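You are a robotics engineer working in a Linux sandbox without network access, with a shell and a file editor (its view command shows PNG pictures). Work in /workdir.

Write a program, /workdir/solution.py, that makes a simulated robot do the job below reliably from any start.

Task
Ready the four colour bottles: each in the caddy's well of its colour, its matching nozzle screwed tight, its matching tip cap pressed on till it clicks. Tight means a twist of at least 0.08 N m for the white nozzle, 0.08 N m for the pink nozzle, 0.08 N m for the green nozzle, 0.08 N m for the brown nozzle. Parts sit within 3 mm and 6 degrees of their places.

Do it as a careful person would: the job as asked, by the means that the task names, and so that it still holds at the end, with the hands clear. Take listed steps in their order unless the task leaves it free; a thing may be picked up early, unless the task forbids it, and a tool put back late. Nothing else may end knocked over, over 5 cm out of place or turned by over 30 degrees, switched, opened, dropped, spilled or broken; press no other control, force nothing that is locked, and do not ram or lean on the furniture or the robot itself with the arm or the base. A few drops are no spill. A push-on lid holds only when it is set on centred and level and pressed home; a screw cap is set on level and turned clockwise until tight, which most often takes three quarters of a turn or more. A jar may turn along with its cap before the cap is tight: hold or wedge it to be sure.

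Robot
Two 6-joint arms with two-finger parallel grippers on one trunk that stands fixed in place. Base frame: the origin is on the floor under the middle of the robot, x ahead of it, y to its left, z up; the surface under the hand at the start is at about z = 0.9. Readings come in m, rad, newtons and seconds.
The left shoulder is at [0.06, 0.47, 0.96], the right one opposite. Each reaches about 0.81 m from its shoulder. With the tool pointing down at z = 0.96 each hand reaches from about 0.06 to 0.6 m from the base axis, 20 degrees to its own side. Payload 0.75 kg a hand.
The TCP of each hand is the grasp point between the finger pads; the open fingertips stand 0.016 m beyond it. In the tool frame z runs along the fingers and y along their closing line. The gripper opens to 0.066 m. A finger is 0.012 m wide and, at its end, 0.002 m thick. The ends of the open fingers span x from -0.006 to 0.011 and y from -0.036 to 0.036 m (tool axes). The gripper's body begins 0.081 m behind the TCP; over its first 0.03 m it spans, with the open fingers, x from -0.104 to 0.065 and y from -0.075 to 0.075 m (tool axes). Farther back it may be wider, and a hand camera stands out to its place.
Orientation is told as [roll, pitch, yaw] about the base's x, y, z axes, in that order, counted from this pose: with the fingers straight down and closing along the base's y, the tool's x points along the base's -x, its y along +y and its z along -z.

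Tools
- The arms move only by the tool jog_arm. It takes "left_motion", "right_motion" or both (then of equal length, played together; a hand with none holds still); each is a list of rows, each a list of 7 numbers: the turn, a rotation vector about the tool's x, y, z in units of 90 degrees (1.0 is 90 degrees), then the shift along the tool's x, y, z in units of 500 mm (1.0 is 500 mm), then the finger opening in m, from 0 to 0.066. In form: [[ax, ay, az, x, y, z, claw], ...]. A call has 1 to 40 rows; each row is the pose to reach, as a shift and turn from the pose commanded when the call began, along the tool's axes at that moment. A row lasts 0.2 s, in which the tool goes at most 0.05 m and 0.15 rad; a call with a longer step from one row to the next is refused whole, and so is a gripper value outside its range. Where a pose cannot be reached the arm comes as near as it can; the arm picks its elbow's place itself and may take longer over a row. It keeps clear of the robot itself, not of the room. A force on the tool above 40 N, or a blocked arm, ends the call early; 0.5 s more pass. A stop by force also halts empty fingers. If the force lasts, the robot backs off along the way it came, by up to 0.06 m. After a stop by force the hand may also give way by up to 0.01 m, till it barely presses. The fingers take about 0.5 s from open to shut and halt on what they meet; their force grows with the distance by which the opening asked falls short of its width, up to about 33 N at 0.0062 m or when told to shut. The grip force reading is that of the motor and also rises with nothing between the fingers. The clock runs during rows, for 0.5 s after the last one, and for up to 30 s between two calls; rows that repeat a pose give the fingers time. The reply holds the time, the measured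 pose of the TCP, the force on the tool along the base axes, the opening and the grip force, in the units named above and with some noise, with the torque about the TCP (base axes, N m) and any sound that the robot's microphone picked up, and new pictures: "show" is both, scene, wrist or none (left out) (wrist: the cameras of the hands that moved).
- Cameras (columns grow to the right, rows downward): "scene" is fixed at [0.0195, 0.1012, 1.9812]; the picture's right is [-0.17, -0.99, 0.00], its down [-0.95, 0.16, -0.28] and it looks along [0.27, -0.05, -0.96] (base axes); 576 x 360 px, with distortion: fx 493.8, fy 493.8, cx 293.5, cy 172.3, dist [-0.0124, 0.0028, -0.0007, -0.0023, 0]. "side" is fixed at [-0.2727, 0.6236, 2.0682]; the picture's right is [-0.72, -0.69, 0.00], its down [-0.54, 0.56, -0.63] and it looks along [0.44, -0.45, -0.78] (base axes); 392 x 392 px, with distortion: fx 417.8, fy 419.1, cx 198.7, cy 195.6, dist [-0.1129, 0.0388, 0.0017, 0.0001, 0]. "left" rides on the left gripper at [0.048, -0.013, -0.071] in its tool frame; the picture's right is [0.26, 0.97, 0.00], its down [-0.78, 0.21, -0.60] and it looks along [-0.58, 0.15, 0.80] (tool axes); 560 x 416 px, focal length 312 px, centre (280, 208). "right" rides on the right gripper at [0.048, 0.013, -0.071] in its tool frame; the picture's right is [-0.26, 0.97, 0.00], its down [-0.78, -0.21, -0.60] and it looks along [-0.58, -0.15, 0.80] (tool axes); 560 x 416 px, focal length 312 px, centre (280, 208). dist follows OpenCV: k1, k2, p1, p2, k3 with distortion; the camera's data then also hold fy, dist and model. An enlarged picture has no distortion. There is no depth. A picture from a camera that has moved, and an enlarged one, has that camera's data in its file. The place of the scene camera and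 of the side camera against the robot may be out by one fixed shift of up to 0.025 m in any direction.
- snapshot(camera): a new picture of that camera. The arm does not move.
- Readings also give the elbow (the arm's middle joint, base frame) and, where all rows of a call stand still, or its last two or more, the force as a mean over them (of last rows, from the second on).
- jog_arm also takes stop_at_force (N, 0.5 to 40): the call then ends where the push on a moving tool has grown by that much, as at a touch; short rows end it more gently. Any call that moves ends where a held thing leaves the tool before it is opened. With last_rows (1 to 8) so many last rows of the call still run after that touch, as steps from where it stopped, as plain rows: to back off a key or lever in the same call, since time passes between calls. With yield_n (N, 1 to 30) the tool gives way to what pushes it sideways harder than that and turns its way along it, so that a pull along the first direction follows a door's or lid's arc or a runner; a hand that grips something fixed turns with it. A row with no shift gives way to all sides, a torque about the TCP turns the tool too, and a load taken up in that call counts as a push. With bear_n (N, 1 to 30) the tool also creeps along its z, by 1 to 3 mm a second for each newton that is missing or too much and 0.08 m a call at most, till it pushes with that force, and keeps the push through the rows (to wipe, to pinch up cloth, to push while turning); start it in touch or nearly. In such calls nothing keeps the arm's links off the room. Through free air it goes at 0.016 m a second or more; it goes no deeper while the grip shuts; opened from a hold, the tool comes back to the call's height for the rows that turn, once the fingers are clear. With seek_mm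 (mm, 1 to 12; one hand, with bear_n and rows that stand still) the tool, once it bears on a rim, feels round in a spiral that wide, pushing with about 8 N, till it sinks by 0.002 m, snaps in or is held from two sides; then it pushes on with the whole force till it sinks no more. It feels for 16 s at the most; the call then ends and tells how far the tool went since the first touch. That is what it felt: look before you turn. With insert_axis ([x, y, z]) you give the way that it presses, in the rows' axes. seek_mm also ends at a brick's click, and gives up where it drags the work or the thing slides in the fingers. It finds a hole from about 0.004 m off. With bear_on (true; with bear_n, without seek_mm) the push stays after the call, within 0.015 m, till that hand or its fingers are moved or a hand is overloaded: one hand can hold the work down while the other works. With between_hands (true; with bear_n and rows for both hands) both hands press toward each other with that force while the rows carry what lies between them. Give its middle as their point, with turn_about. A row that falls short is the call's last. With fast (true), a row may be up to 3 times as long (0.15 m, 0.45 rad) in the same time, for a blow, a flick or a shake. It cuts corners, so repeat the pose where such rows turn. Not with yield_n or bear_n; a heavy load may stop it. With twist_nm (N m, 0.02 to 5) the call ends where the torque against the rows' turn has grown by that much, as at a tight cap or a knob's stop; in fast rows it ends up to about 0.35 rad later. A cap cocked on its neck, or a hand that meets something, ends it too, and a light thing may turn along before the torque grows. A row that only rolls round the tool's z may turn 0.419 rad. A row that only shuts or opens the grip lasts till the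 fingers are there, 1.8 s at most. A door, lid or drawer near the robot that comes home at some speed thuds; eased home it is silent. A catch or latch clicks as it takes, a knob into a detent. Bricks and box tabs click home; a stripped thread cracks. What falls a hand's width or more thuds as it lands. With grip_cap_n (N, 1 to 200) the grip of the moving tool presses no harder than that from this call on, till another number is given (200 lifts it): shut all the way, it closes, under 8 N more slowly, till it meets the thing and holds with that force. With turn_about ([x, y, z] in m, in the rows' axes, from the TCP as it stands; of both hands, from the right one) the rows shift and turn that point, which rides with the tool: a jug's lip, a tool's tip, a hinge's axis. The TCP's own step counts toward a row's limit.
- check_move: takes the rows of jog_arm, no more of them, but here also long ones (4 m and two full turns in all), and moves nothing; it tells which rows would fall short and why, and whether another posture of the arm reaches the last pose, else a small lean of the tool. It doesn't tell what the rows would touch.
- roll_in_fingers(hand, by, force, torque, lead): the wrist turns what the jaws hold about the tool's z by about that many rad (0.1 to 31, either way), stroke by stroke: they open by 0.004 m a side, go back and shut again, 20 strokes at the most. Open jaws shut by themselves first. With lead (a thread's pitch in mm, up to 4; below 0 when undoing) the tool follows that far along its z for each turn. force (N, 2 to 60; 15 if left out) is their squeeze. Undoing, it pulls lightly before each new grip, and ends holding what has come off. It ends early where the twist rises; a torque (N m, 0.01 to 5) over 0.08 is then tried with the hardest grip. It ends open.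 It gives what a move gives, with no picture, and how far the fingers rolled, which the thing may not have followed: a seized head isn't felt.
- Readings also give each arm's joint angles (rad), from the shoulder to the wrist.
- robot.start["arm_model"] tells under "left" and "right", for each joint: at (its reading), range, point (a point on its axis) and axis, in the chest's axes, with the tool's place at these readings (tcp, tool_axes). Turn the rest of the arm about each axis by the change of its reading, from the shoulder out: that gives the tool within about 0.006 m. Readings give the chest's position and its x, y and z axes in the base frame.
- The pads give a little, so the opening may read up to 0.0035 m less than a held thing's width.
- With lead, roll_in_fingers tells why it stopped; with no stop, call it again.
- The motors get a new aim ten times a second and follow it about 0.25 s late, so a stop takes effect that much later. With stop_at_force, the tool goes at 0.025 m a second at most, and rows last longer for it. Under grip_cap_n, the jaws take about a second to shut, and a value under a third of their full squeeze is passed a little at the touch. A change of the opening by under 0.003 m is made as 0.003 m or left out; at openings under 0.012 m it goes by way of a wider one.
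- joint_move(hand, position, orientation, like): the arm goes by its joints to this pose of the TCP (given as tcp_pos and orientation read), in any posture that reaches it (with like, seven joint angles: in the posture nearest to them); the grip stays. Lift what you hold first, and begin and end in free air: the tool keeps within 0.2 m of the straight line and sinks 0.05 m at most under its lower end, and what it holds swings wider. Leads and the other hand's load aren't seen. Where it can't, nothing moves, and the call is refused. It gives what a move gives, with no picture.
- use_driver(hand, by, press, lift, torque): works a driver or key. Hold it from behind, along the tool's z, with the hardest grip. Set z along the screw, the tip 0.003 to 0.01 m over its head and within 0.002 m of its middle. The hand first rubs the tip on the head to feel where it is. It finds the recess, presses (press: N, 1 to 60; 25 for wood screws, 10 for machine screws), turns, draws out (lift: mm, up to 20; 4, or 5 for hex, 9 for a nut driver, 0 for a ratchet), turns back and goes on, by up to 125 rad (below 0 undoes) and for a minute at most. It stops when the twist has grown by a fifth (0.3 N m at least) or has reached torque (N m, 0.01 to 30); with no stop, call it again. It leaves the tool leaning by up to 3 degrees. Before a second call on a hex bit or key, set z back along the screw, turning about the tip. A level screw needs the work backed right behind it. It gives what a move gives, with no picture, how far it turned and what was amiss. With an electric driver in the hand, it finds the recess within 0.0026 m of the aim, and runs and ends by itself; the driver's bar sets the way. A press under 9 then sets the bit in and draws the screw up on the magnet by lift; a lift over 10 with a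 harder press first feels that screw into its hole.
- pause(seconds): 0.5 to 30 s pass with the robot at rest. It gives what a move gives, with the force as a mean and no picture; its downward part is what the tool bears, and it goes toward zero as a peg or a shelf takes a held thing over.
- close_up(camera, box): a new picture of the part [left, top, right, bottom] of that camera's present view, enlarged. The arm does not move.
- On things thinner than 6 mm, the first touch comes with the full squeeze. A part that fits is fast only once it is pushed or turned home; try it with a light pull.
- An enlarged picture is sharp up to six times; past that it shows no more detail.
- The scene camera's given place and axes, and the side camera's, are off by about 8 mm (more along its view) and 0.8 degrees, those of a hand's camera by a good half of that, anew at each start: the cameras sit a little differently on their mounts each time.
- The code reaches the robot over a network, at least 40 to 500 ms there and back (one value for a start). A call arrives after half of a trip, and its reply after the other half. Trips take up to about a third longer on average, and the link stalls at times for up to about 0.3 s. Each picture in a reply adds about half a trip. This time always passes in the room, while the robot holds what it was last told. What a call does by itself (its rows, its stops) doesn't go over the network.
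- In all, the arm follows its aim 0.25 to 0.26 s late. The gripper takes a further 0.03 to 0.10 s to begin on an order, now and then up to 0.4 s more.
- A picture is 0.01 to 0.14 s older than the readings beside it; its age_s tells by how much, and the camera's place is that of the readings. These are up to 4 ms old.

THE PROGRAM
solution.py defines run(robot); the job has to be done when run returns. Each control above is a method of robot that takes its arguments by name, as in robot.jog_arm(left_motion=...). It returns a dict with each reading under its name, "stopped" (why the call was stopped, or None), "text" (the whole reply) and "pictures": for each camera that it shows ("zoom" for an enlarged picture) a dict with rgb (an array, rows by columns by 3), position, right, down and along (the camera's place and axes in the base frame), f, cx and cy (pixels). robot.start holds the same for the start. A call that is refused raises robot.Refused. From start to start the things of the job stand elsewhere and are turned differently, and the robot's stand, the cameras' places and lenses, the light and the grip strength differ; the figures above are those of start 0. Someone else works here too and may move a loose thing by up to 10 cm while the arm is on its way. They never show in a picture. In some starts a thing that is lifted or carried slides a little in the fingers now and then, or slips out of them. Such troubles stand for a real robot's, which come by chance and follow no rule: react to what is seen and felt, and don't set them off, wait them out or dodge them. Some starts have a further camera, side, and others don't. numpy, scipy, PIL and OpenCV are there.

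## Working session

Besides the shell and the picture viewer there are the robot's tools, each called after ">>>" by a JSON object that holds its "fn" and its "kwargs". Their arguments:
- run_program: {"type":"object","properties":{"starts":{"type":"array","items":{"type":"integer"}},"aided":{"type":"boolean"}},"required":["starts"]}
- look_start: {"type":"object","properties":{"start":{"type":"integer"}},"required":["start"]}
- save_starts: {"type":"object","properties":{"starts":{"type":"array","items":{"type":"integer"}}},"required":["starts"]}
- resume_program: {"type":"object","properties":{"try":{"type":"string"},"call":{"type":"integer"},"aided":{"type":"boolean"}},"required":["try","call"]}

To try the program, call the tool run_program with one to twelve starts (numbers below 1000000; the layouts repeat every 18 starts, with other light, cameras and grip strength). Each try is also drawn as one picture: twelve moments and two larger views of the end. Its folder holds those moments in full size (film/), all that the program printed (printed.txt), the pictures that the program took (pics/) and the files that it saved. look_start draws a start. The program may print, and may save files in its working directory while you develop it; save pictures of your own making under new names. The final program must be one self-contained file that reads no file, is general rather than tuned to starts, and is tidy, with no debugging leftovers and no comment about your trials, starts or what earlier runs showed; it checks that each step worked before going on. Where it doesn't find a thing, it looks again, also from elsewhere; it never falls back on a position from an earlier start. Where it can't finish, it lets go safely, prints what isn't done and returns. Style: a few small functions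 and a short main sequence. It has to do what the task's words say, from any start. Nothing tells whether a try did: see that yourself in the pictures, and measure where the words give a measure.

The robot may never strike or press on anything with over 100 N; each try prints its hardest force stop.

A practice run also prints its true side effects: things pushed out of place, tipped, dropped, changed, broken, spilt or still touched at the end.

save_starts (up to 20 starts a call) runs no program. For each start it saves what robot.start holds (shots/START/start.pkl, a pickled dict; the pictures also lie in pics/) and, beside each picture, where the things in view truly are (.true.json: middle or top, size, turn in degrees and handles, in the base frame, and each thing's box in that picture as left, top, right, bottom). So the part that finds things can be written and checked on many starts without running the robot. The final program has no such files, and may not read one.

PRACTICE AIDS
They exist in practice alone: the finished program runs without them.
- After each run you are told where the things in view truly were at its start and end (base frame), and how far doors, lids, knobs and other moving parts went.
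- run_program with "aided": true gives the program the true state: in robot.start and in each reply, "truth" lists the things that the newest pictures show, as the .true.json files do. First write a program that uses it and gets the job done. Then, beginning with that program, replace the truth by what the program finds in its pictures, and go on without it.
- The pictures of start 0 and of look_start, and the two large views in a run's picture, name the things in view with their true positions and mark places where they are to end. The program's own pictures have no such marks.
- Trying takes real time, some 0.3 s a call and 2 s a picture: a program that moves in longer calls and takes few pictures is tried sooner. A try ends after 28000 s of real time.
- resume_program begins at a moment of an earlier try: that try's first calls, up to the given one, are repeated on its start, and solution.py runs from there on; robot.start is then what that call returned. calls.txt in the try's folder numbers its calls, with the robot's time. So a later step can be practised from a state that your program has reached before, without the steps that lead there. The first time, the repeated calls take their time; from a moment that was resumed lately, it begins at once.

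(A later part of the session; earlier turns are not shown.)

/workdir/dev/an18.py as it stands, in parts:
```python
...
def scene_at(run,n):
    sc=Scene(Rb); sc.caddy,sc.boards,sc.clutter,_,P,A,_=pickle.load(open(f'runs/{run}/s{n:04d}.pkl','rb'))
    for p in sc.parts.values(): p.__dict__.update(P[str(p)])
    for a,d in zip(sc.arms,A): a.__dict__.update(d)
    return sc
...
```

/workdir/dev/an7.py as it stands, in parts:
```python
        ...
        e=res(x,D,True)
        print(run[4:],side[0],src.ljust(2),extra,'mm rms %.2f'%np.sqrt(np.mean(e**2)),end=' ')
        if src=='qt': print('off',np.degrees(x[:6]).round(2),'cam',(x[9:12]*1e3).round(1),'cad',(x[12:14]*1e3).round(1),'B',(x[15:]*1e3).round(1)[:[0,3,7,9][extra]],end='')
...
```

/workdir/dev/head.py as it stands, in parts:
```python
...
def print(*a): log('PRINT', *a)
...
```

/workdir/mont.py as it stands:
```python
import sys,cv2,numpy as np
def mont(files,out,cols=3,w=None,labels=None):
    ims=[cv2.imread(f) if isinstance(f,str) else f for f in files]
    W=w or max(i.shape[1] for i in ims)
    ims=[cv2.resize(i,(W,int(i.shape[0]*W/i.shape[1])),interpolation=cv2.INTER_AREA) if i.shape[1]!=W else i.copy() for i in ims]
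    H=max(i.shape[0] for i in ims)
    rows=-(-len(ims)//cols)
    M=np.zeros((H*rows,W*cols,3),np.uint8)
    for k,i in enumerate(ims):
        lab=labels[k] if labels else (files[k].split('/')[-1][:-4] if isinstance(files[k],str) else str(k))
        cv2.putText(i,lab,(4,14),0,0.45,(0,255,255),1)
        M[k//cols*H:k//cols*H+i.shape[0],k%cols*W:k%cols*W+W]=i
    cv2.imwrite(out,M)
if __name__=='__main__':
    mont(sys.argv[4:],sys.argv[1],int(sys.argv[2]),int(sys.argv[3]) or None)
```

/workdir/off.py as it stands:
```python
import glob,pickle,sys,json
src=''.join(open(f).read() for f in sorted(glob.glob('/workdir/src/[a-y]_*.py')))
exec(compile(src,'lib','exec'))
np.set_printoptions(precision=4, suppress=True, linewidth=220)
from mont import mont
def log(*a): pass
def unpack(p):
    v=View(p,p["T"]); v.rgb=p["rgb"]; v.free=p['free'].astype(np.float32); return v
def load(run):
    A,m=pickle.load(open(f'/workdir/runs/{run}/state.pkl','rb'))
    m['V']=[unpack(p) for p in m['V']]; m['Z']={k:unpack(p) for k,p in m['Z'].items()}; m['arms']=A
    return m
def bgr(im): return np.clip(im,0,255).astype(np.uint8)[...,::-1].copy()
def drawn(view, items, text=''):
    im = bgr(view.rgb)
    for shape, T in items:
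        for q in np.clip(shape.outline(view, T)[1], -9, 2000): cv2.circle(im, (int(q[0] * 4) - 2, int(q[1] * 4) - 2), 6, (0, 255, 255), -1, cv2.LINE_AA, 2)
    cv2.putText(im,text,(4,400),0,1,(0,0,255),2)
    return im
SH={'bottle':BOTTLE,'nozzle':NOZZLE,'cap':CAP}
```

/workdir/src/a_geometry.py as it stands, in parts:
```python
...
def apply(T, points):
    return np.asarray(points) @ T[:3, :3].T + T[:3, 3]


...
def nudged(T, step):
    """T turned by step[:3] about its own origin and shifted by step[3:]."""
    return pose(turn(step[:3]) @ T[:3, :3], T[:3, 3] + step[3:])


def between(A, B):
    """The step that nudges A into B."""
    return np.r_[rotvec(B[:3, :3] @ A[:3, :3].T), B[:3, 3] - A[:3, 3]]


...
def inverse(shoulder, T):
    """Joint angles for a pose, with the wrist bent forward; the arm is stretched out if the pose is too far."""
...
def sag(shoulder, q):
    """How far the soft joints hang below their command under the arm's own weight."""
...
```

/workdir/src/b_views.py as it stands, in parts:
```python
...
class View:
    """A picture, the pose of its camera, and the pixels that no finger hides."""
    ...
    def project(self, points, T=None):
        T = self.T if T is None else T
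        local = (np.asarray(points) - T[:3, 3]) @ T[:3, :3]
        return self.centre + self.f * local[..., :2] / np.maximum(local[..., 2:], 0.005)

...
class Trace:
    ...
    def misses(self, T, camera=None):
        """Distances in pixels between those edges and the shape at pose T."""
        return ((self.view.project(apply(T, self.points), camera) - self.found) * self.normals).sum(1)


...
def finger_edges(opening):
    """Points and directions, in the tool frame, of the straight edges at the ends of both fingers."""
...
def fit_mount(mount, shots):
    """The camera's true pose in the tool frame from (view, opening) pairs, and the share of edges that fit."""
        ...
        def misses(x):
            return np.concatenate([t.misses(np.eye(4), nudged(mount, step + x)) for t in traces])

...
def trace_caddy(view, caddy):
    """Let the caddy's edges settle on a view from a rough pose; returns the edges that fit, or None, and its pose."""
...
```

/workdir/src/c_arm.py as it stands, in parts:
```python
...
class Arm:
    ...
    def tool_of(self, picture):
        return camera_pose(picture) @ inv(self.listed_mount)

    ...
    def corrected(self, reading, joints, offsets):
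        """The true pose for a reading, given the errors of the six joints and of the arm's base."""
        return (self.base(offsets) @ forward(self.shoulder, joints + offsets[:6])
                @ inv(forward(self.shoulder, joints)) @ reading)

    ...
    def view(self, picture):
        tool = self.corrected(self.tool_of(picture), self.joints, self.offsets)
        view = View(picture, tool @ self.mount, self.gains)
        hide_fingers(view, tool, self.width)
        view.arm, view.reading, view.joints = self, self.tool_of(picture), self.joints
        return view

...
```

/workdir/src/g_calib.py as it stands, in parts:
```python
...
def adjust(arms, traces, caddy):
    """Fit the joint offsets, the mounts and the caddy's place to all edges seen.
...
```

```bash
cd /workdir && grep -n "calibrated\|mount" runs/052_start10/log.txt | cut -c1-260; sed -n '/^ 21[0-9] /,/^ 365 /p' runs/052_start10/log.txt | cut -c1-170 | head -70; grep -n "green tip" runs/052_start5/log.txt | cut -c1-170
```

```text
1:   3     6    mount 0.98
2:   6    10    mount 0.97
3:  46   110  calibrated [0.2 0.3 0.2 0.3 0.3 0.3 0.3 0.6 0.6 0.8 1.2 0.5 0.4 0.5] [ 0.425 -0.045  0.942] [0.424, -0.042, 0.921] [array([1.034, 1.003, 0.965], dtype=float32), array([1.   , 1.009, 0.99 ], dtype=float32)]
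221: 939  1698    !! jog_arm stopped in row 7 (right hand): the torque grew by the amount asked; the commanded pose is now the measured one stopped in row 7 (right hand): the torque grew by the amount asked; the commanded pose is now the measured one
223: 945  1706    !! jog_arm stopped in row 4 (right hand): the torque grew by the amount asked; the commanded pose is now the measured one stopped in row 4 (right hand): the torque grew by the amount asked; the commanded pose is now the measured one
252:1031  1864    !! jog_arm stopped in row 8 (left hand): the torque grew by the amount asked; the commanded pose is now the measured one stopped in row 8 (left hand): the torque grew by the amount asked; the commanded pose is now the measured one
269:1087  1972    !! jog_arm stopped in row 3 (left hand): the torque grew by the amount asked; the commanded pose is now the measured one stopped in row 3 (left hand): the torque grew by the amount asked; the commanded pose is now the measured one
322:1513  2841    !! jog_arm stopped in row 9 (left hand): the torque grew by the amount asked; the commanded pose is now the measured one stopped in row 9 (left hand): the torque grew by the amount asked; the commanded pose is now the measured one
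339:1560  2922    !! jog_arm stopped in row 3 (left hand): the torque grew by the amount asked; the commanded pose is now the measured one stopped in row 3 (left hand): the torque grew by the amount asked; the commanded pose is now the measured one
355:1607  3001    !! jog_arm stopped in row 17 (left hand): the torque grew by the amount asked; the commanded pose is now the measured one stopped in row 17 (left hand): the torque grew by the amount asked; the commanded pose is now the measured one
369:1645  3063    !! jog_arm stopped in row 3 (left hand): the torque grew by the amount asked; the commanded pose is now the measured one stopped in row 3 (left hand): the torque grew by the amount asked; the commanded pose is now the measured one
385:1691  3141    !! jog_arm stopped in row 17 (left hand): the torque grew by the amount asked; the commanded pose is now the measured one stopped in row 17 (left hand): the torque grew by the amount asked; the commanded pose is now the measured one
399:1730  3205    !! jog_arm stopped in row 3 (left hand): the torque grew by the amount asked; the commanded pose is now the measured one stopped in row 3 (left hand): the torque grew by the amount asked; the commanded pose is now the measured one
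415:1776  3278    !! jog_arm stopped in row 4 (left hand): the torque grew by the amount asked; the commanded pose is now the measured one stopped in row 4 (left hand): the torque grew by the amount asked; the commanded pose is now the measured one
 217   413    push [-0. -0. -4.] off [ 4.2 -7.7  7. ] [-0.6 -0.4  0.2] left p [ 435.4 -152.9 1037.7] F [-1.3  3.7  9.2] M [ 0.15  0.11 -0.1 ] w 20.2
 218   414    push [-0. -0. -8.] off [ 3.8 -8.   7.1] [-0.4 -0.5  0.2] left p [ 435.  -153.1 1037.8] F [-1.9  1.7 10.1] M [-0.04 -0.01 -0.05] w 20.2
 218   414  lowered 6.1 off [ 3.8 -8.   7.1] left p [ 435.  -153.1 1037.8] F [-1.9  1.7 10.1] M [-0.04 -0.01 -0.05] w 20.2
 219   414  PRINT the left arm cannot reach [ 0.423 -0.144  1.08 ]
 222   416  hold brown bottle share 0.82 moved [0.2 0.1 0.9] 2.2deg est-truth [ 5.8 -8.2  6.2] z0.9870 tilt 1/2
 226   429  hold brown bottle share 0.77 moved [-0.5 -1.7 -0.6] 0.2deg est-truth [-1.2 -5.1  0.5] z0.9760 tilt 3/0
 232   440  lowered 0.7 off [-0.1 -0.2  0.7] left p [ 444.1  263.8 1028.2] F [0.1 0.4 1.8] M [ 0.13  0.08 -0.01] w 20.2
 237   448  inspect bottle brown share 0.78 moved [-2.8  3.2 -3.7] 1.1deg est-truth [-3.5  0.1  0.9] z0.9670 tilt 0/1
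 237   448  plan brown bottle left lean 60 roll 0 None
 240   457  observe brown bottle share 0.84 moved [ 1.6 -6.  -0.5] 0.9deg est-truth [-1.9 -5.9  0.3] z0.9670 tilt 0/2
 244   464  closed in [ 0.7  0.3 -0.1] left p [ 436.7  265.4 1028.1] F [ 1.  -0.5  1.2] M [0.02 0.04 0.  ] w 33.8
 247   467    (searched)
 247   467  hold brown bottle share 0.68 moved [-2.1 -0.6  2.8] 2.1deg est-truth [-2.4 -7.1  1.4] z0.9910 tilt 1/4
 251   480  hold brown bottle share 0.86 moved [-3.1  2.3 -0.4] 1.7deg est-truth [ 5.9 -4.6  7.2] z1.0100 tilt 1/2
 262   499    push [-0. -0. -4.] off [-0.5  0.8  7.7] [-0.1 -0.7  0.3] left p [ 427.5 -141.1 1036.4] F [ 2.3 -2.3  6.8] M [ 0.03 -0.18 -0.02] w 20.9
 263   500    push [-0. -0. -8.] off [-0.6  0.9  7.6] [-0.2 -0.6  0.3] left p [ 427.4 -141.  1036.3] F [ 1.5 -2.8 10.7] M [-0.08 -0.1  -0.02] w 20.9
 263   500  lowered 6.6 off [-0.6  0.9  7.6] left p [ 427.4 -141.  1036.3] F [ 1.5 -2.8 10.7] M [-0.08 -0.1  -0.02] w 20.9
 266   503  hold brown bottle share 0.82 moved [ 1.2 -2.7 -0.6] 1.4deg est-truth [ 3.9 -4.4  5.9] z1.0030 tilt 3/1
 276   520    push [-0. -0. -4.] off [-0.8 -1.   6.6] [-0.3 -0.5  0.2] left p [ 429.1 -143.4 1036.1] F [ 0.9 -1.6  6.1] M [-0.08 -0.1  -0.02] w 20.5
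 277   521    push [-0. -0. -8.] off [-1.3 -0.8  6.6] [-0.1 -0.4  0. ] left p [ 428.7 -143.2 1036.1] F [ 1.6 -0.4  9.6] M [-0.07 -0.15 -0.01] w 20.5
 277   521  lowered 5.6 off [-1.3 -0.8  6.6] left p [ 428.7 -143.2 1036.1] F [ 1.6 -0.4  9.6] M [-0.07 -0.15 -0.01] w 20.5
 280   523  hold brown bottle share 0.80 moved [0.1 0.1 0. ] 0.1deg est-truth [ 3.5 -4.6  6. ] z1.0070 tilt 2/0
 287   535    push [-0. -0. -4.] off [-0.8  0.1  7.5] [-0.5 -0.4  0.3] left p [ 426.7 -139.5 1037. ] F [ 2.5 -2.6  6.6] M [-0.1  -0.16  0.01] w 20.5
 288   536    push [-0. -0. -8.] off [-1.2  0.3  7.5] [-0.3 -0.4  0.1] left p [ 426.2 -139.3 1037. ] F [ 1.3 -0.5  9.7] M [-0.12 -0.2   0.03] w 20.5
 288   536  lowered 6.5 off [-1.2  0.3  7.5] left p [ 426.2 -139.3 1037. ] F [ 1.3 -0.5  9.7] M [-0.12 -0.2   0.03] w 20.5
 291   538  hold brown bottle share 0.82 moved [ 0.8 -0.9 -0.2] 1.2deg est-truth [ 3.9 -4.2  6.1] z1.0070 tilt 3/1
 302   557    push [-0. -0. -4.] off [-1.5 -0.5  6.8] [-0.4 -0.6  0.1] left p [ 427.3 -141.5 1036.7] F [ 3.9 -5.3  7.5] M [ 0.    0.02 -0.03] w 20.5
 303   558    push [-0. -0. -8.] off [-1.7  0.3  6.5] [-0.4 -0.5  0.2] left p [ 427.2 -140.7 1036.3] F [ 3.3 -4.8 10.6] M [-0.05 -0.04  0.  ] w 20.5
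 303   558  lowered 5.6 off [-1.7  0.3  6.5] left p [ 427.2 -140.7 1036.3] F [ 3.3 -4.8 10.6] M [-0.05 -0.04  0.  ] w 20.5
 306   560  hold brown bottle share 0.74 moved [ 0.7 -0.5 -0. ] 0.8deg est-truth [ 3.3 -3.9  5.3] z1.0090 tilt 3/1
 317   580    push [-0. -0. -4.] off [-2.5 -0.7  6.6] [-0.6 -0.3  0.2] left p [ 426.7 -140.7 1036.5] F [ 3.  -4.8  8.4] M [ 0.14 -0.02  0.02] w 20.5
 318   580    push [-0. -0. -8.] off [-2.9 -0.4  6.7] [-0.6 -0.3  0.2] left p [ 426.3 -140.4 1036.6] F [ 2.1 -2.1 11. ] M [-0.22 -0.05  0.03] w 20.5
 318   580  lowered 5.8 off [-2.9 -0.4  6.7] left p [ 426.3 -140.4 1036.6] F [ 2.1 -2.1 11. ] M [-0.22 -0.05  0.03] w 20.5
 321   583  hold brown bottle share 0.71 moved [ 0.  -0.3  0.9] 0.2deg est-truth [ 3.2 -3.9  6.3] z1.0080 tilt 3/0
 332   602    push [-0. -0. -4.] off [-0.3  0.3  7.3] [-0.6 -0.3  0.4] left p [ 426.  -142.1 1036.4] F [ 2.2 -1.8  7.8] M [-0.04 -0.08  0.02] w 20.5
 333   603    push [-0. -0. -8.] off [-0.2  0.2  7.2] [-0.6 -0.3  0.4] left p [ 426.1 -142.2 1036.3] F [ 3.1 -5.3 11.6] M [0.11 0.11 0.02] w 20.5
 333   603  lowered 6.3 off [-0.2  0.2  7.2] left p [ 426.1 -142.2 1036.3] F [ 3.1 -5.3 11.6] M [0.11 0.11 0.02] w 20.5
 336   605  hold brown bottle share 0.72 moved [-0.1  0.1 -0.1] 0.3deg est-truth [ 4.  -4.9  5.6] z1.0070 tilt 3/0
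 347   624    push [-0. -0. -4.] off [-2.1  0.4  6.6] [-0.6 -0.4 -0. ] left p [ 428.7 -144.1 1035.8] F [ 2.9 -6.9  8. ] M [ 0.01 -0.08  0.01] w 20.2
 348   625    push [-0. -0. -8.] off [-3.1  1.3  6.3] [-0.2 -0.3 -0.1] left p [ 427.7 -143.2 1035.5] F [0.1 0.4 8.4] M [-0.2   0.   -0.01] w 20.2
 348   625  lowered 5.3 off [-3.1  1.3  6.3] left p [ 427.7 -143.2 1035.5] F [0.1 0.4 8.4] M [-0.2   0.   -0.01] w 20.2
 351   628  hold brown bottle share 0.77 moved [-0.2  0.9 -0.1] 0.8deg est-truth [ 4.3 -4.   5. ] z1.0080 tilt 2/1
 360   643    push [-0. -0. -4.] off [-0.   0.9  7.1] [-0.8 -0.4  0.7] left p [ 426.5 -138.9 1036.5] F [ 2.4 -2.6  8.2] M [-0.13 -0.12 -0.01] w 19.8
 361   644    push [-0. -0. -8.] off [-0.8  0.6  7. ] [-0.6 -0.7  0.6] left p [ 425.7 -139.2 1036.4] F [ 5.2 -8.4 10. ] M [-0.01 -0.1   0.06] w 19.8
 361   644  lowered 6.1 off [-0.8  0.6  7. ] left p [ 425.7 -139.2 1036.4] F [ 5.2 -8.4 10. ] M [-0.01 -0.1   0.06] w 19.8
 362   645  PRINT the brown bottle does not go into its place
 365   647  hold brown bottle share 0.82 moved [ 0.5 -1.7  0.3] 0.9deg est-truth [ 3.9 -4.2  5.3] z1.0210 tilt 4/1
178: 578  1133  plan green tip cap right lean 90 roll 1 None
179: 582  1146  observe green tip cap share 0.99 moved [-0.2  0.2 -0. ] 0.2deg est-truth [4.9 2.2 0.5] z0.9060 tilt 90/90
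181: 590  1158  hold green tip cap share 0.99 moved [-0.9 -0.2  1.6] 0.8deg est-truth [4.4 1.9 0.4] z0.9320 tilt 89/90
182: 594  1170  hold green tip cap share 0.98 moved [-0.1 -0.1 -0.2] 0.3deg est-truth [1.  2.4 0.3] z1.0900 tilt 1/0
189: 604  1183  observe green tip cap share 0.99 moved [ 0.7  1.9 -0.1] 0.1deg est-truth [0.6 2.1 0.8] z1.0630 tilt 1/0
190: 610  1194  observe green tip cap share 0.98 moved [-0.1 -2.  -0.3] 0.1deg est-truth [1.4 2.2 0.5] z1.0630 tilt 0/0
196: 622  1210  == saved ready_cap green tip cap True
```

View /workdir/runs/052_start5/film.png

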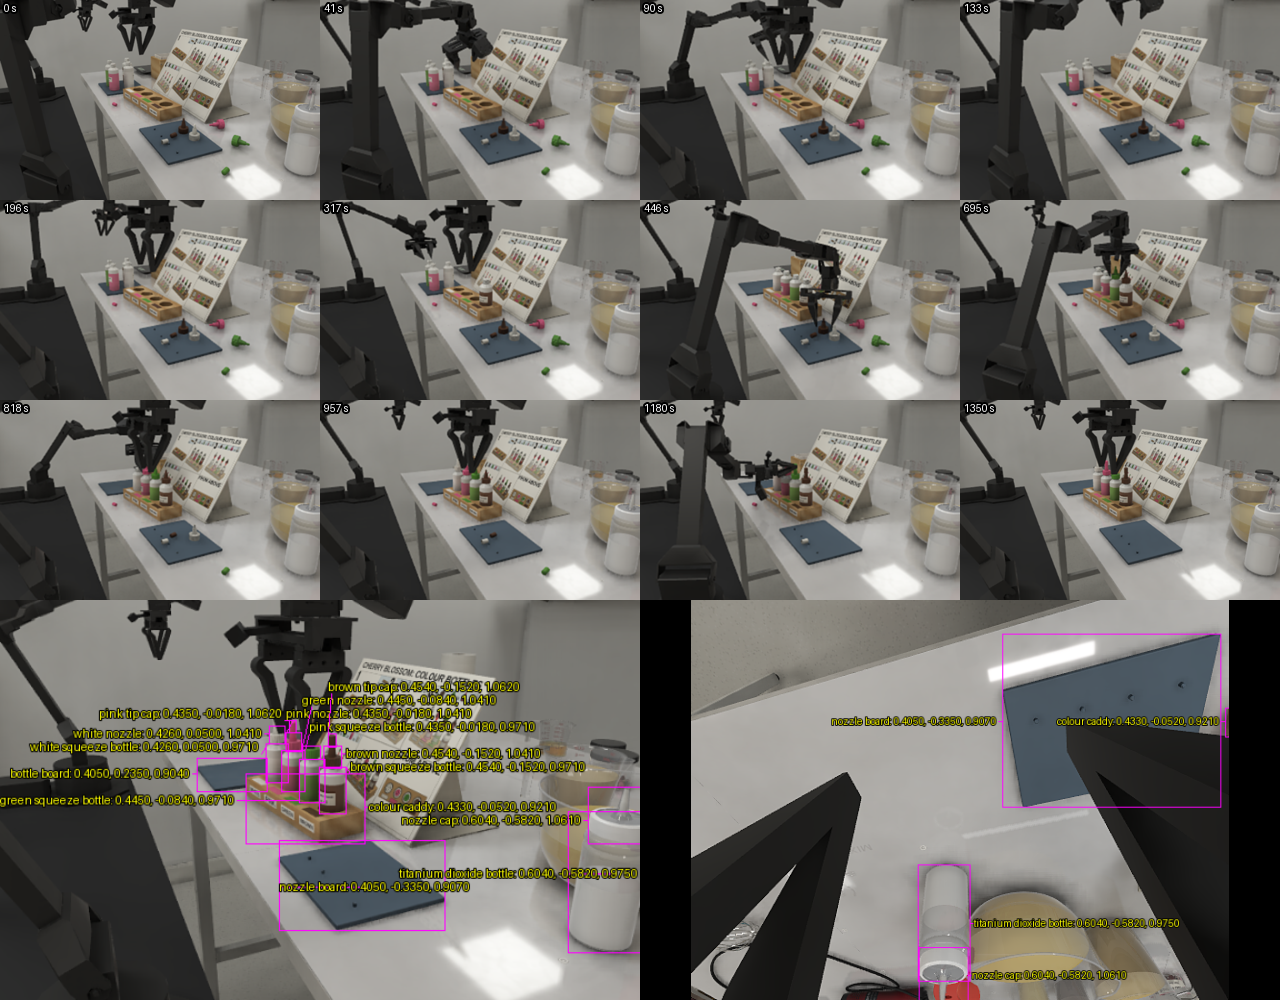

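```bash
cd /workdir && sed -n 186,196p runs/052_start5/log.txt | cut -c1-150; grep -h calibrated runs/052_*/log.txt runs/046*/log.txt | cut -c1-130; ls runs/052_start10/pics | head -40; cat dev/an18.py; sed -n 1,50p runs/052_start10/calls.txt | tr '\n' ';'
```

```text
 601  1180    push [ -0.  -0. -14.] off [ 0.6  0.3 -2. ] [-0.  -0.1  0.3] right p [ 435.5  -78.1 1059.3] F [-0.9 -3.  16.1] M [-0.03 -0.18 -0.06] w 11
 602  1182    push [ -0.  -0. -17.] off [ 0.7  0.7 -6.8] [-0.2  0.4  0.2] right p [ 435.7  -77.8 1054.5] F [ 0.9 -0.8 15.5] M [-0.08 -0.22 -0.06] w 11
 603  1183  pressed False right p [ 436.2  -77.1 1054.8] F [-0.5 -2.9  4.4] M [-0.01 -0.03 -0.07] w 11.5
 604  1183  observe green tip cap share 0.99 moved [ 0.7  1.9 -0.1] 0.1deg est-truth [0.6 2.1 0.8] z1.0630 tilt 1/0
 610  1194  observe green tip cap share 0.98 moved [-0.1 -2.  -0.3] 0.1deg est-truth [1.4 2.2 0.5] z1.0630 tilt 0/0
 615  1202    push [-0. -0. -9.] off [-0.   0.6 -0.6] [-0.2 -0.1  0.3] right p [ 438.8  -78.7 1084.8] F [-0.8 -0.6 11.2] M [-0.03 -0.09 -0.05] w 0.0
 616  1203    push [ -0.  -0. -14.] off [ 0.5  1.3 -0.8] [-0.2 -0.   0.6] right p [ 439.4  -78.  1084.6] F [-0.5  0.8 14.6] M [-0.12 -0.12 -0.03] w 0.
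 617  1204    !! jog_arm None heard: snap
 617  1204    push [ -0.  -0. -17.] off [ 0.3  1.4 -1.7] [-0.2  0.   0.5] right p [ 439.1  -77.9 1083.7] F [-1.  -1.5 18.6] M [-0.09 -0.16  0.03] w 0.
 618  1205  pressed True right p [ 439.9  -77.  1084.1] F [0.2 1.4 3.8] M [-0.02  0.03 -0.04] w 0.0
 622  1210  == saved ready_cap green tip cap True
  48   117  calibrated [0.2 0.2 0.2 0.2 0.2 0.2 0.2 0.3 0.3 0.3 0.3 0.2 0.2 0.2] [ 0.393 -0.003  0.942] [0.39, 0.0, 0.921] [array(
  46   110  calibrated [0.2 0.3 0.2 0.3 0.3 0.3 0.3 0.6 0.6 0.8 1.2 0.5 0.4 0.5] [ 0.425 -0.045  0.942] [0.424, -0.042, 0.921] [ar
  47   121  calibrated [0.2 0.3 0.2 0.2 0.2 0.3 0.3 0.2 0.2 0.2 0.3 0.3 0.2 0.3] [0.395 0.075 0.942] [0.396, 0.075, 0.921] [array(
  50   116  calibrated [0.2 0.2 0.2 0.3 0.3 0.2 0.3 0.2 0.2 0.2 0.3 0.2 0.2 0.3] [0.488 0.006 0.942] [0.493, 0.004, 0.921] [array(
  46   110  calibrated [0.2 0.3 0.2 0.3 0.2 0.3 0.3 0.3 0.2 0.3 0.4 0.3 0.3 0.3] [ 0.348 -0.091  0.942] [0.348, -0.09, 0.921] [arr
  52   129  calibrated [0.2 0.3 0.2 0.2 0.2 0.3 0.3 0.3 0.2 0.2 0.3 0.3 0.3 0.3] [0.396 0.111 0.942] [0.397, 0.111, 0.921] [array(
  47   111  calibrated [0.2 0.3 0.2 0.2 0.3 0.2 0.3 0.3 0.2 0.3 0.3 0.3 0.3] [0.368 0.003 0.942] [0.375, 0.003, 0.921] [array([0.9
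  48   119  calibrated [0.3 0.2 0.2 0.3 0.2 0.2 0.3 0.4 0.3 0.2 0.3 0.3 0.3 0.3] [0.363 0.071 0.942] [0.361, 0.069, 0.921] [array(
  47   133  calibrated [0.2 0.2 0.2 0.3 0.2 0.2 0.2 0.2 0.2 0.2 0.3 0.2 0.2 0.3] [ 0.407 -0.088  0.942] [0.408, -0.085, 0.921] [ar
  46   111  calibrated [0.3 0.2 0.3 0.3 0.2 0.2 0.2 0.3 0.2 0.2 0.3 0.3 0.2 0.3] [ 0.434 -0.049  0.942] [0.433, -0.052, 0.921] [ar
  49   126  calibrated [0.3 0.3 0.3 0.4 0.3 0.3 0.3 0.3 0.3 0.3 0.3 0.3 0.2 0.3] [ 0.468 -0.027  0.942] [0.47, -0.023, 0.921] [arr
  46   112  calibrated [0.3 0.3 0.3 0.2 0.2 0.3 0.2 0.3 0.3 0.3 0.3 0.3 0.2 0.2] [ 0.345 -0.004  0.942] [0.343, -0.007, 0.921] [ar
  48   121  calibrated [0.2 0.2 0.3 0.5 0.4 0.3 0.3 0.3 0.2 0.3 0.3 0.2 0.3 0.4] [0.393 0.068 0.942] [0.392, 0.061, 0.921] [array(
  48   122  calibrated [0.2 0.2 0.2 0.4 0.2 0.2 0.3 0.2 0.2 0.2 0.3 0.2 0.2 0.3] [0.379 0.115 0.942] [0.37, 0.117, 0.921] [array([
000_left.json
000_left.png
000_right.json
000_right.png
000_scene.json
000_scene.png
000_side.json
000_side.png
002_right.json
002_right.png
004_right.json
004_right.png
006_left.json
006_left.png
007_left.json
007_left.png
012_right.json
012_right.png
015_right.json
015_right.png
017_right.json
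017_right.png
021_right.json
021_right.png
024_right.json
024_right.png
030_right.json
030_right.png
033_right.json
033_right.png
035_right.json
035_right.png
042_left.json
042_left.png
045_left.json
045_left.png
049_left.json
049_left.png
052_left.json
052_left.png
import sys,warnings; sys.path.insert(0,'/workdir'); warnings.simplefilter('ignore')
from off import *
class Rb: Refused=KeyError; start=pickle.load(open('shots/8/start.pkl','rb'))
def scene_at(run,n):
    sc=Scene(Rb); sc.caddy,sc.boards,sc.clutter,_,P,A,_=pickle.load(open(f'runs/{run}/s{n:04d}.pkl','rb'))
    for p in sc.parts.values(): p.__dict__.update(P[str(p)])
    for a,d in zip(sc.arms,A): a.__dict__.update(d)
    return sc
def picture(sc,pts=()):
    im=np.dstack([sc.boards*255,(sc.clutter[0]==0)*(sc.clutter[1]-.8)*500,sc.boards*0]).astype(np.uint8)
    for P,c in pts:
        for i,j in np.array(cells(P)).T.reshape(-1,2): cv2.circle(im,(int(j),int(i)),1,c,-1)
    return im[::-1,::-1].copy()
if __name__=='__main__':
    sc=scene_at('035_start8',708); p=sc.parts[CAP,'green']; arm,h,rest=plan(sc,p); c,G=best_way(sc,arm,p,p.T,h); print(c,G)
    P,w=bulk(arm,arm.reach(G),h.opening)
    ring=np.array([heading(a)*.03 for a in np.arange(0,6.3,.1)])+[.604,-.582,0]
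    a=picture(sc,[(P[P[:,2]<1.1],(0,0,255)),(ring,(255,255,255))])
    sc=scene_at('035_start8',674); p=sc.parts[CAP,'brown']; arm,h,rest=plan(sc,p); c,G=best_way(sc,arm,p,p.T,h); print(c,G)
    P,w=bulk(arm,arm.reach(backed(G)),h.opening)
    b=picture(sc,[(P[P[:,2]<1.],(0,0,255)),(apply(sc.parts[CAP,'white'].T,CAP.points),(255,255,255))])
    cv2.imwrite('v/a.png',np.vstack([a,b]))
1 3.9 s jog_arm;2 5.0 s jog_arm;3 6.3 s jog_arm;4 7.8 s jog_arm;5 8.9 s jog_arm;6 10.2 s jog_arm;7 15.2 s jog_arm;8 17.0 s jog_arm;9 17.1 s snapshot;10 23.7 s jog_arm;11 23.8 s snapshot;12 27.9 s jog_arm;13 27.9 s snapshot;14 33.1 s jog_arm;15 35.5 s jog_arm;16 35.6 s snapshot;17 39.9 s jog_arm;18 40.0 s snapshot;19 45.3 s jog_arm;20 50.0 s jog_arm;21 51.0 s jog_arm;22 51.1 s snapshot;23 56.0 s jog_arm;24 56.1 s snapshot;25 59.4 s jog_arm;26 59.4 s snapshot;27 64.7 s jog_arm;28 66.0 s jog_arm;29 70.9 s jog_arm;30 73.1 s jog_arm;31 73.1 s snapshot;32 77.3 s jog_arm;33 77.3 s snapshot;34 82.9 s jog_arm;35 84.8 s jog_arm;36 84.9 s snapshot;37 89.0 s jog_arm;38 89.1 s snapshot;39 94.8 s jog_arm;40 99.6 s jog_arm;41 100.8 s jog_arm;42 100.9 s snapshot;43 106.4 s jog_arm;44 106.5 s snapshot;45 110.0 s jog_arm;46 110.1 s snapshot;47 115.7 s jog_arm;48 117.9 s jog_arm;49 122.8 s jog_arm;50 124.8 s jog_arm;
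```

```bash
cd /workdir && cat off.py; cat runs/052_start10/pics/042_left.json | head -40; ls runs/052_start10/pics | grep png | sed -n 17,30p; python3 - <<'EOF'
import pickle,numpy as np,glob
np.set_printoptions(precision=3,suppress=True,linewidth=200)
for r in sorted(glob.glob('/workdir/runs/052_*')):
    f=sorted(glob.glob(r+'/s0*.pkl'))[0]
    A=pickle.load(open(f,'rb'))[5]
    for a in A: print(r[-8:], np.degrees(a['offsets'][:8]).round(1), (a['offsets'][8:]*1e3).round(1))
EOF
```

```text
import glob,pickle,sys,json
src=''.join(open(f).read() for f in sorted(glob.glob('/workdir/src/[a-y]_*.py')))
exec(compile(src,'lib','exec'))
np.set_printoptions(precision=4, suppress=True, linewidth=220)
from mont import mont
def log(*a): pass
def unpack(p):
    v=View(p,p["T"]); v.rgb=p["rgb"]; v.free=p['free'].astype(np.float32); return v
def load(run):
    A,m=pickle.load(open(f'/workdir/runs/{run}/state.pkl','rb'))
    m['V']=[unpack(p) for p in m['V']]; m['Z']={k:unpack(p) for k,p in m['Z'].items()}; m['arms']=A
    return m
def bgr(im): return np.clip(im,0,255).astype(np.uint8)[...,::-1].copy()
def drawn(view, items, text=''):
    im = bgr(view.rgb)
    for shape, T in items:
        for q in np.clip(shape.outline(view, T)[1], -9, 2000): cv2.circle(im, (int(q[0] * 4) - 2, int(q[1] * 4) - 2), 6, (0, 255, 255), -1, cv2.LINE_AA, 2)
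    cv2.putText(im,text,(4,400),0,1,(0,0,255),2)
    return im
SH={'bottle':BOTTLE,'nozzle':NOZZLE,'cap':CAP}
{"position": [0.3113, 0.0708, 1.1548], "right": [0.4697, 0.8814, -0.0499], "down": [0.6228, -0.2908, 0.7263], "along": [0.6257, -0.3722, -0.6854], "f": 312.4, "cx": 280.0, "cy": 208.0, "age_s": 0.018}042_left.png
045_left.png
049_left.png
052_left.png
058_left.png
061_left.png
063_left.png
070_right.png
072_right.png
075_right.png
077_right.png
079_right.png
082_right.png
084_right.png
2_start1 [-0.3 -0.1 -0.2 -0.2  0.4 -1.1 -0.1 -0. ] [ 0.3  0.1 -0.5]
2_start1 [-0.6 -0.5 -0.3  0.7 -1.4 -1.6  0.   0.3] [-0.3 -0.1 -2.1]
_start10 [ 2.   0.1 -0.3 -6.4 -0.2  2.7 -0.3 -0.1] [-0.8  0.3 -0.4]
_start10 [ 1.1 -0.9  0.2 -1.7  1.3  1.2  0.3 -0.1] [ 0.8 -0.3 -2.1]
_start11 [-1.8  0.   0.2  4.1  1.1 -2.5 -0.1 -0.3] [ 0.8  0.1 -0.1]
_start11 [-1.2 -0.  -0.2  2.9 -0.4 -0.8  0.2 -0.1] [-0.8 -0.1 -1.4]
_start12 [-0.7 -0.3  0.4  2.4  1.1 -1.3 -0.1 -0.2] [ 0.5  0.7 -0. ]
_start12 [-1.  -0.1  0.2  3.2  1.3 -2.1  0.2 -0.1] [-0.5 -0.7 -1.6]
_start14 [ 0.8  0.1  0.2 -1.2 -1.5  3.1 -0.2 -0.3] [-0.6 -0.9  0.6]
_start14 [ 1.7  0.1  0.4 -3.6  1.1 -2.2  0.2 -0.6] [0.6 0.9 0.8]
_start15 [ 1.   0.1 -0.1 -3.2  0.2  1.2 -0.3 -0.2] [ 0.1  1.2 -0.4]
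_start15 [-1.3 -0.   0.2  3.5 -0.3 -1.   0.2 -0.3] [-0.1 -1.2 -0.4]
_start16 [ 0.4 -0.1  0.1 -1.3  1.7 -1.8 -0.1 -0.1] [0.2 1.4 0.2]
_start16 [-1.2  0.1 -0.4  3.5  1.9  0.1  0.4 -0.3] [-0.2 -1.4 -2. ]
2_start2 [-0.6  0.1  0.   2.4 -0.6 -1.5  0.1  0.1] [ 0.2 -1.5  1.3]
2_start2 [-0.1  0.1 -0.   0.7 -0.1 -0.3  0.3  0.1] [-0.2  1.5  2.9]
2_start3 [ 1.5 -0.  -0.3 -5.   0.1 -5.6 -0.2  0. ] [-0.6  0.6 -1. ]
2_start3 [ 0.6 -0.2  0.3 -2.3 -0.3 -0.1  0.  -0.2] [ 0.6 -0.6 -0.6]
2_start5 [ 0.8  0.3 -0.1 -1.1 -1.5 -5.8 -0.2 -0.4] [-0.3  0.5  0.2]
2_start5 [ 0.2  0.2 -0.3  0.9  1.6 -0.7  0.2 -0.2] [ 0.3 -0.5 -0.6]
2_start6 [ 1.2 -0.1  0.2 -5.1  0.8 -2.4 -0.4 -0.2] [-0.3  0.8 -0.5]
2_start6 [-0.2 -0.3  0.2 -0.6 -0.7 -1.9  0.2 -0.2] [ 0.3 -0.8 -1.4]
2_start7 [ 1.   0.   0.1 -0.6 -2.9 -1.3 -0.   0.2] [-0.3  0.1  0.5]
2_start7 [ 0.1 -0.2 -0.1  1.3  0.7 -1.5 -0.   0.4] [ 0.3 -0.1  0.1]
```

```bash
cd /workdir && cat > dev/an23.py <<'EOF'
import sys; sys.path.insert(0,'/workdir/dev')
from an18 import *
import os
def pic(f):
    p=json.load(open(f[:-4]+'.json')); p['rgb']=cv2.imread(f)[...,::-1].astype(np.float32); return p
def recal(run):
    n=int(sorted(glob.glob(f'runs/{run}/s0*.pkl'))[0][-8:-4]); sc=scene_at(run,n)
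    shots=[l.split()[0] for l in open(f'runs/{run}/calls.txt') if 'snapshot' in l and int(l.split()[0])<=n]
    files=[f for f in sorted(glob.glob(f'runs/{run}/pics/*.png')) if 7<int(os.path.basename(f)[:3])][:len(shots)]
    traces=[]
    for f in files:
        arm=sc.arms['left' in f]; p=pic(f); arm.joints=inverse(arm.shoulder,arm.tool_of(p)); arm.width=.066; arm.gains=1.
        v=arm.view(p); v.file=f; v.p=p; t=trace_caddy(v,sc.caddy)[0]
        if t: traces.append(t)
    return sc,traces[1:] if len(traces)==len(files) else traces
if __name__=='__main__':
    sc,tr=recal(sys.argv[1])
    keep=[(a.offsets,a.mount) for a in sc.arms]
    def fit(ts):
        for a,(o,m) in zip(sc.arms,keep): a.offsets,a.mount=o,m
        c=sc.caddy
        for _ in range(2): c,e=adjust(sc.arms,ts,c)
        return c,np.round(e,1)
    print([(t.view.file[-13:-4],len(t.points),t.shown,t.view.p['age_s']) for t in tr]); print(fit(tr)[1])
    for k in range(7,len(tr)):
        c,e=fit(tr[:k]+tr[k+1:]); print(k,e,np.degrees(sc.arms[1].offsets[:8]).round(1))
    c,e=fit(tr)
    for t in tr:
        a=t.view.arm; cam=a.corrected(t.view.reading,t.view.joints,a.offsets)@a.mount
        x=least_squares(lambda x:t.misses(c,nudged(cam,x)),np.zeros(6),x_scale=.01).x
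        print(t.view.file[-13:-4],np.degrees(t.view.joints).round(),np.degrees(x[:3]).round(2),(x[3:]*1e3).round(1),np.sqrt(np.mean(t.misses(c,nudged(cam,x))**2)).round(2))
    ims=[]
    for t in tr[7:]:
        im=bgr(t.view.image); a=t.view.arm; cam=a.corrected(t.view.reading,t.view.joints,a.offsets)@a.mount
        for q in t.view.project(apply(c,t.points),cam): cv2.circle(im,(int(q[0]*4)-2,int(q[1]*4)-2),3,(0,255,255),-1,cv2.LINE_AA,2)
        ims.append(im)
    mont(ims,'v/m.png',3,480)
EOF
python3 dev/an23.py 052_start10
```

```text
[('015_right', 265, 266, 0.018), ('017_right', 310, 324, 0.02), ('021_right', 261, 262, 0.029), ('024_right', 211, 227, 0.038), ('030_right', 296, 313, 0.04), ('033_right', 319, 324, 0.027), ('035_right', 288, 292, 0.021), ('/042_left', 211, 224, 0.018), ('/045_left', 316, 324, 0.014), ('/049_left', 239, 240, 0.016), ('/052_left', 224, 228, 0.014), ('/058_left', 271, 282, 0.015), ('/061_left', 317, 324, 0.046), ('/063_left', 310, 313, 0.024)]
[0.2 0.3 0.2 0.3 0.3 0.3 0.3 0.6 0.6 0.7 1.2 0.5 0.4 0.5]
7 [0.2 0.3 0.2 0.3 0.3 0.3 0.3 0.6 0.6 1.2 0.5 0.5 0.5] [ 1.1 -0.7  0.2 -1.7  1.3  1.3  0.1 -0.1]
8 [0.2 0.3 0.2 0.3 0.3 0.3 0.3 0.6 0.6 1.2 0.5 0.5 0.6] [ 1.1 -0.4 -0.  -1.8  1.3  1.4  0.2 -0.1]
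9 [0.2 0.3 0.2 0.3 0.3 0.3 0.3 0.5 0.5 1.3 0.6 0.4 0.5] [ 0.8 -0.8  0.4 -1.6  1.4  0.8  0.1 -0.1]
10 [0.2 0.3 0.2 0.3 0.3 0.3 0.3 0.5 0.6 0.8 0.4 0.5 0.5] [ 1.2 -0.6  0.1 -1.6  1.3  1.7 -0.   0.1]
11 [0.2 0.3 0.2 0.3 0.3 0.3 0.3 0.6 0.7 0.7 1.  0.5 0.5] [ 1.  -0.6 -0.1 -1.7  1.5  1.4  0.2 -0. ]
12 [0.2 0.3 0.2 0.3 0.3 0.3 0.3 0.6 0.6 0.7 1.2 0.5 0.5] [ 1.1 -0.9  0.2 -1.7  1.3  1.3  0.3 -0.1]
13 [0.2 0.3 0.2 0.3 0.3 0.3 0.3 0.6 0.7 0.7 1.3 0.5 0.5] [ 1.  -0.7  0.2 -1.7  1.3  1.2  0.2 -0.1]
015_right [56. 16. 61. -3. 93. 15.] [-0.05  0.03 -0.06] [0.  0.4 0.1] 0.18
017_right [ 31.  -8.  84.  18.  89. -37.] [-0.13 -0.12 -0.02] [-0.7  0.5  0.3] 0.24
021_right [ 68.  26.  42. -15.  98. 110.] [-0.09 -0.07 -0.17] [-0.2  1.  -0.2] 0.19
024_right [ 41.  10.  78.  19.  65. 111.] [-0.05  0.06 -0.01] [0.2 0.3 0.5] 0.21
030_right [  60.   -3.   93.  -23.   55. -167.] [-0.08 -0.13  0.01] [-0.7  0.3  0.1] 0.24
033_right [  25.    3.   68.   16.   91. -101.] [-0.14  0.13  0.  ] [0.7 0.4 1. ] 0.25
035_right [  46.   -1.   83.   -7.   72. -105.] [-0.25  0.24  0.01] [1.2 0.9 1.6] 0.25
/042_left [-56.  33.  36.   2. 101. -12.] [0.64 0.57 0.3 ] [ 0.9 -2.4  4.3] 0.2
/045_left [-42.  11.  63. -10.  88.  33.] [0.36 0.93 0.08] [3.1 0.6 4.3] 0.22
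/049_left [ -72.   29.   40.   21.   95. -110.] [1.06 0.11 0.59] [-0.7 -7.7  1.4] 0.18
/052_left [ -50.   25.   61.  -11.   67. -115.] [1.17 0.95 0.06] [ 3.5 -5.8  3.4] 0.24
/058_left [-67.  10.  82.  30.  51. 165.] [0.75 0.79 0.37] [ 2.5 -3.7  3. ] 0.23
/061_left [-41.  20.  46.  -7.  94.  90.] [ 0.31  1.57 -0.09] [8.4 0.2 3. ] 0.21
/063_left [-58.  17.  63.  16.  74.  99.] [0.48 1.23 0.09] [ 5.2 -1.1  3.9] 0.22
```

```bash
cd /workdir && cat > dev/an24.py <<'EOF'
import sys; sys.path.insert(0,'/workdir/dev')
from an23 import *
sc,tr=recal(sys.argv[1]); arm=sc.arms[int(sys.argv[2])]; ts=[t for t in tr if t.view.arm is arm]
def model(x,v,parts):
    o=x[:11]; q=v.joints
    s=sag(arm.shoulder,q); d=o.copy()
    if 'flex' in parts: d[:6]+=s*x[17:23]
    return arm.corrected(v.reading,q,d)@nudged(arm.fingers_mount,x[11:17])
def run(parts,wb=(500,1000),wm=(3000,15000)):
    def res(x):
        c=nudged(sc.caddy,np.r_[0,0,x[23:26],0]); out=[]
        for t in ts:
            f0=t.view.f; t.view.f=f0*(1+x[26]*('f' in parts)); out.append(t.misses(c,model(x,t.view,parts))); t.view.f=f0
        return np.concatenate(out+[x[:11]*np.r_[120,240,240,40,40,40,[wb[0]]*2,[wb[1]]*3],x[11:17]*np.repeat(wm,3),x[17:23]*3,x[23:26]*20,x[26:]])
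    r=least_squares(res,np.zeros(27),x_scale=.01); x=r.x; n=sum(len(t.points) for t in ts)
    print(parts,wb,wm,'rms %.2f'%np.sqrt(np.mean(r.fun[:n]**2)),'prior %.0f'%(r.fun[n:]**2).sum(),np.degrees(x[:8]).round(1),(x[8:11]*1e3).round(1),'mount',np.degrees(x[11:14]).round(2),(x[14:17]*1e3).round(1),'flex',x[17:23].round(2),'f',x[26].round(4))
run(()); run((),(50,100)); run((),wm=(300,1500)); run(('flex',)); run(('f',)); run(('flex','f'),(50,100),(300,1500))
print('mount vs listed',np.degrees(between(arm.listed_mount,arm.fingers_mount)[:3]),between(arm.listed_mount,arm.fingers_mount)[3:]*1e3)
EOF
python3 dev/an24.py 052_start10 1;python3 dev/an24.py 052_start10 0; python3 dev/an24.py 052_start1 1
```

```text
() (500, 1000) (3000, 15000) rms 0.67 prior 942 [ 0.  -0.8  0.3 -1.8  1.3  1.3  0.2 -0.1] [ 0.   0.  -1.8] mount [ 0.05  0.45 -0.01] [ 1.2 -0.3 -0.1] flex [-0.  0.  0. -0. -0. -0.] f 0.0
() (50, 100) (3000, 15000) rms 0.67 prior 931 [ 0.  -1.   0.3 -1.8  1.3  1.2  0.4 -0.2] [ 0.4  0.2 -3.1] mount [ 0.06  0.45 -0.01] [ 1.2 -0.3 -0.1] flex [-0.  0.  0. -0.  0. -0.] f 0.0
() (500, 1000) (300, 1500) rms 0.29 prior 120 [ 0.  -0.3  0.3 -1.8  1.7  0.5  0.1 -0.2] [0.  0.  0.2] mount [ 0.03  0.21 -0.  ] [ 3.9 -1.3 -5.6] flex [-0. -0. -0.  0.  0. -0.] f 0.0
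('flex',) (500, 1000) (3000, 15000) rms 0.53 prior 965 [ 0.   0.2  0.1 -1.8  1.5  1.3 -0.1 -0.1] [ 0.   0.  -0.2] mount [ 0.06  0.45 -0.02] [ 1.3 -0.2  0.1] flex [ 0.   -0.53 -0.03  0.93  0.29  0.  ] f 0.0
('f',) (500, 1000) (3000, 15000) rms 0.41 prior 26 [ 0.  -0.   0.2 -1.8  1.8  0.4  0.1 -0.2] [0.  0.  1.4] mount [0.02 0.04 0.  ] [ 0.2 -0.1  0. ] flex [-0. -0. -0.  0.  0. -0.] f -0.0318
('flex', 'f') (50, 100) (300, 1500) rms 0.28 prior 29 [ 0.   0.1  0.3 -1.9  1.7  0.2  0.4 -0.2] [0.5 0.1 3.8] mount [ 0.13  0.02 -0.02] [ 2.7 -0.6 -1.2] flex [ 0.   -0.31  0.06  0.46 -0.19  0.  ] f -0.0139
mount vs listed [-0.457   0.0411  0.455 ] [ 8.1058 -7.0907 -5.7334]
() (500, 1000) (3000, 15000) rms 0.25 prior 57 [ 0.1  0.2 -0.3 -6.3 -0.2  2.7 -0.3 -0.2] [-0.   0.  -0.3] mount [-0.03  0.07 -0.  ] [0.2 0.1 0. ] flex [ 0. -0. -0.  0. -0. -0.] f 0.0
() (50, 100) (3000, 15000) rms 0.25 prior 48 [ 0.1 -0.  -0.3 -6.3 -0.2  2.7 -0.5 -0.2] [-0.6  0.5 -1. ] mount [-0.03  0.06 -0.  ] [0.2 0.1 0. ] flex [0. 0. 0. 0. 0. 0.] f 0.0
() (500, 1000) (300, 1500) rms 0.25 prior 35 [ 0.1  0.2 -0.2 -6.3 -0.2  2.7 -0.3 -0.2] [-0.   0.  -0.2] mount [-0.02  0.08  0.04] [ 0.3  0.2 -0.5] flex [ 0. -0. -0.  0. -0. -0.] f 0.0
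('flex',) (500, 1000) (3000, 15000) rms 0.25 prior 57 [ 0.1  0.2 -0.2 -6.3 -0.2  2.7 -0.3 -0.2] [-0.   0.  -0.2] mount [-0.03  0.07 -0.  ] [0.2 0.1 0. ] flex [ 0.   -0.05 -0.16  0.02  0.12 -0.  ] f 0.0
('f',) (500, 1000) (3000, 15000) rms 0.25 prior 37 [ 0.1  0.2 -0.3 -6.3 -0.2  2.7 -0.3 -0.1] [-0.   0.  -0.3] mount [-0.02  0.02 -0.  ] [0. 0. 0.] flex [ 0.  0.  0. -0.  0.  0.] f -0.0041
('flex', 'f') (50, 100) (300, 1500) rms 0.24 prior 26 [ 0.1 -0.1 -0.1 -6.3 -0.2  2.9 -0.6 -0.1] [-0.6  0.5 -0.5] mount [-0.04  0.02  0.04] [ 0.2  0.2 -0.2] flex [-0.   -0.04 -0.14 -0.15 -0.04 -0.  ] f -0.0026
mount vs listed [ 0.2119 -0.2822  0.2706] [-2.7594 -2.3173  0.8994]
() (500, 1000) (3000, 15000) rms 0.28 prior 33 [-0.  -0.4 -0.4  0.7 -1.4 -1.5  0.   0.3] [-0.  -0.  -2.1] mount [ 0.01  0.06 -0.  ] [ 0.1 -0.  -0. ] flex [ 0. -0. -0. -0.  0.  0.] f 0.0
() (50, 100) (3000, 15000) rms 0.26 prior 28 [-0.  -0.8 -0.4  0.8 -1.4 -1.4  0.3  0.7] [-0.2 -0.1 -1.7] mount [ 0.    0.06 -0.  ] [ 0.1  0.  -0. ] flex [ 0. -0.  0. -0. -0.  0.] f 0.0
() (500, 1000) (300, 1500) rms 0.24 prior 17 [-0.  -0.3 -0.2  0.6 -1.4 -1.6 -0.1  0.2] [-0.  -0.  -1.8] mount [ 0.03  0.29 -0.01] [-0.7  0.  -0.9] flex [-0.  0. -0.  0. -0.  0.] f 0.0
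('flex',) (500, 1000) (3000, 15000) rms 0.25 prior 30 [-0.  -0.3 -0.   0.7 -1.3 -1.5 -0.1  0.3] [-0.  -0.  -1.7] mount [ 0.01  0.06 -0.  ] [ 0.1 -0.   0. ] flex [-0.   -0.03 -0.45  0.39  0.22  0.  ] f 0.0
('f',) (500, 1000) (3000, 15000) rms 0.27 prior 18 [-0.  -0.3 -0.3  0.7 -1.3 -1.6  0.   0.3] [-0.  -0.  -1.9] mount [ 0.    0.02 -0.  ] [-0.  0. -0.] flex [-0. -0. -0.  0.  0. -0.] f -0.0046
('flex', 'f') (50, 100) (300, 1500) rms 0.22 prior 7 [-0.  -0.2 -0.2  0.7 -1.4 -1.  -0.1  0.7] [-0.2 -0.1 -1.8] mount [-0.06  0.2  -0.02] [-0.5  0.2 -0.1] flex [-0.   -0.19 -0.36 -0.01  0.02 -0.  ] f -0.0024
mount vs listed [-0.7045 -0.0943 -0.0946] [ 8.9293 -4.5373 -2.8324]
```

```bash
cd /workdir && cat > dev/an25.py <<'EOF'
import sys; sys.path.insert(0,'/workdir/dev')
from an23 import *
run=sys.argv[1]; sc,tr=recal(run); arm=sc.arms[1]
P=[pic(f'runs/{run}/pics/{n}_left.png') for n in ('006','007','042','045')]
print([p['age_s'] for p in P])
ims=[]
for p,w in zip(P,(.036,.066,.066,.066)):
    v=View(p,np.eye(4)); im=bgr(p['rgb']*1.6)
    for q in v.project(finger_edges(w)[0],arm.fingers_mount): cv2.circle(im,(int(q[0]*4)-2,int(q[1]*4)-2),4,(0,255,255),-1,cv2.LINE_AA,2)
    ims.append(im)
mont(ims,'v/m.png',2)
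for a,b in ((1,0),(2,0),(3,0)):
    m,s=fit_mount(arm.listed_mount,[(View(P[a],np.eye(4)),.066),(View(P[b],np.eye(4)),.036)]); d=between(arm.listed_mount,m); print(s,np.degrees(d[:3]),d[3:]*1e3)
EOF
python3 dev/an25.py 052_start10
```

```text
[0.031, 0.02, 0.018, 0.014]
0.9722222222222222 [-0.457   0.0504  0.4568] [ 8.1559 -7.1141 -5.8681]
0.9513888888888888 [-0.4582 -0.0166  0.4446] [ 8.2339 -7.1411 -5.8317]
0.9375 [-0.4602 -0.0002  0.4869] [ 8.25   -7.0874 -5.8246]
```

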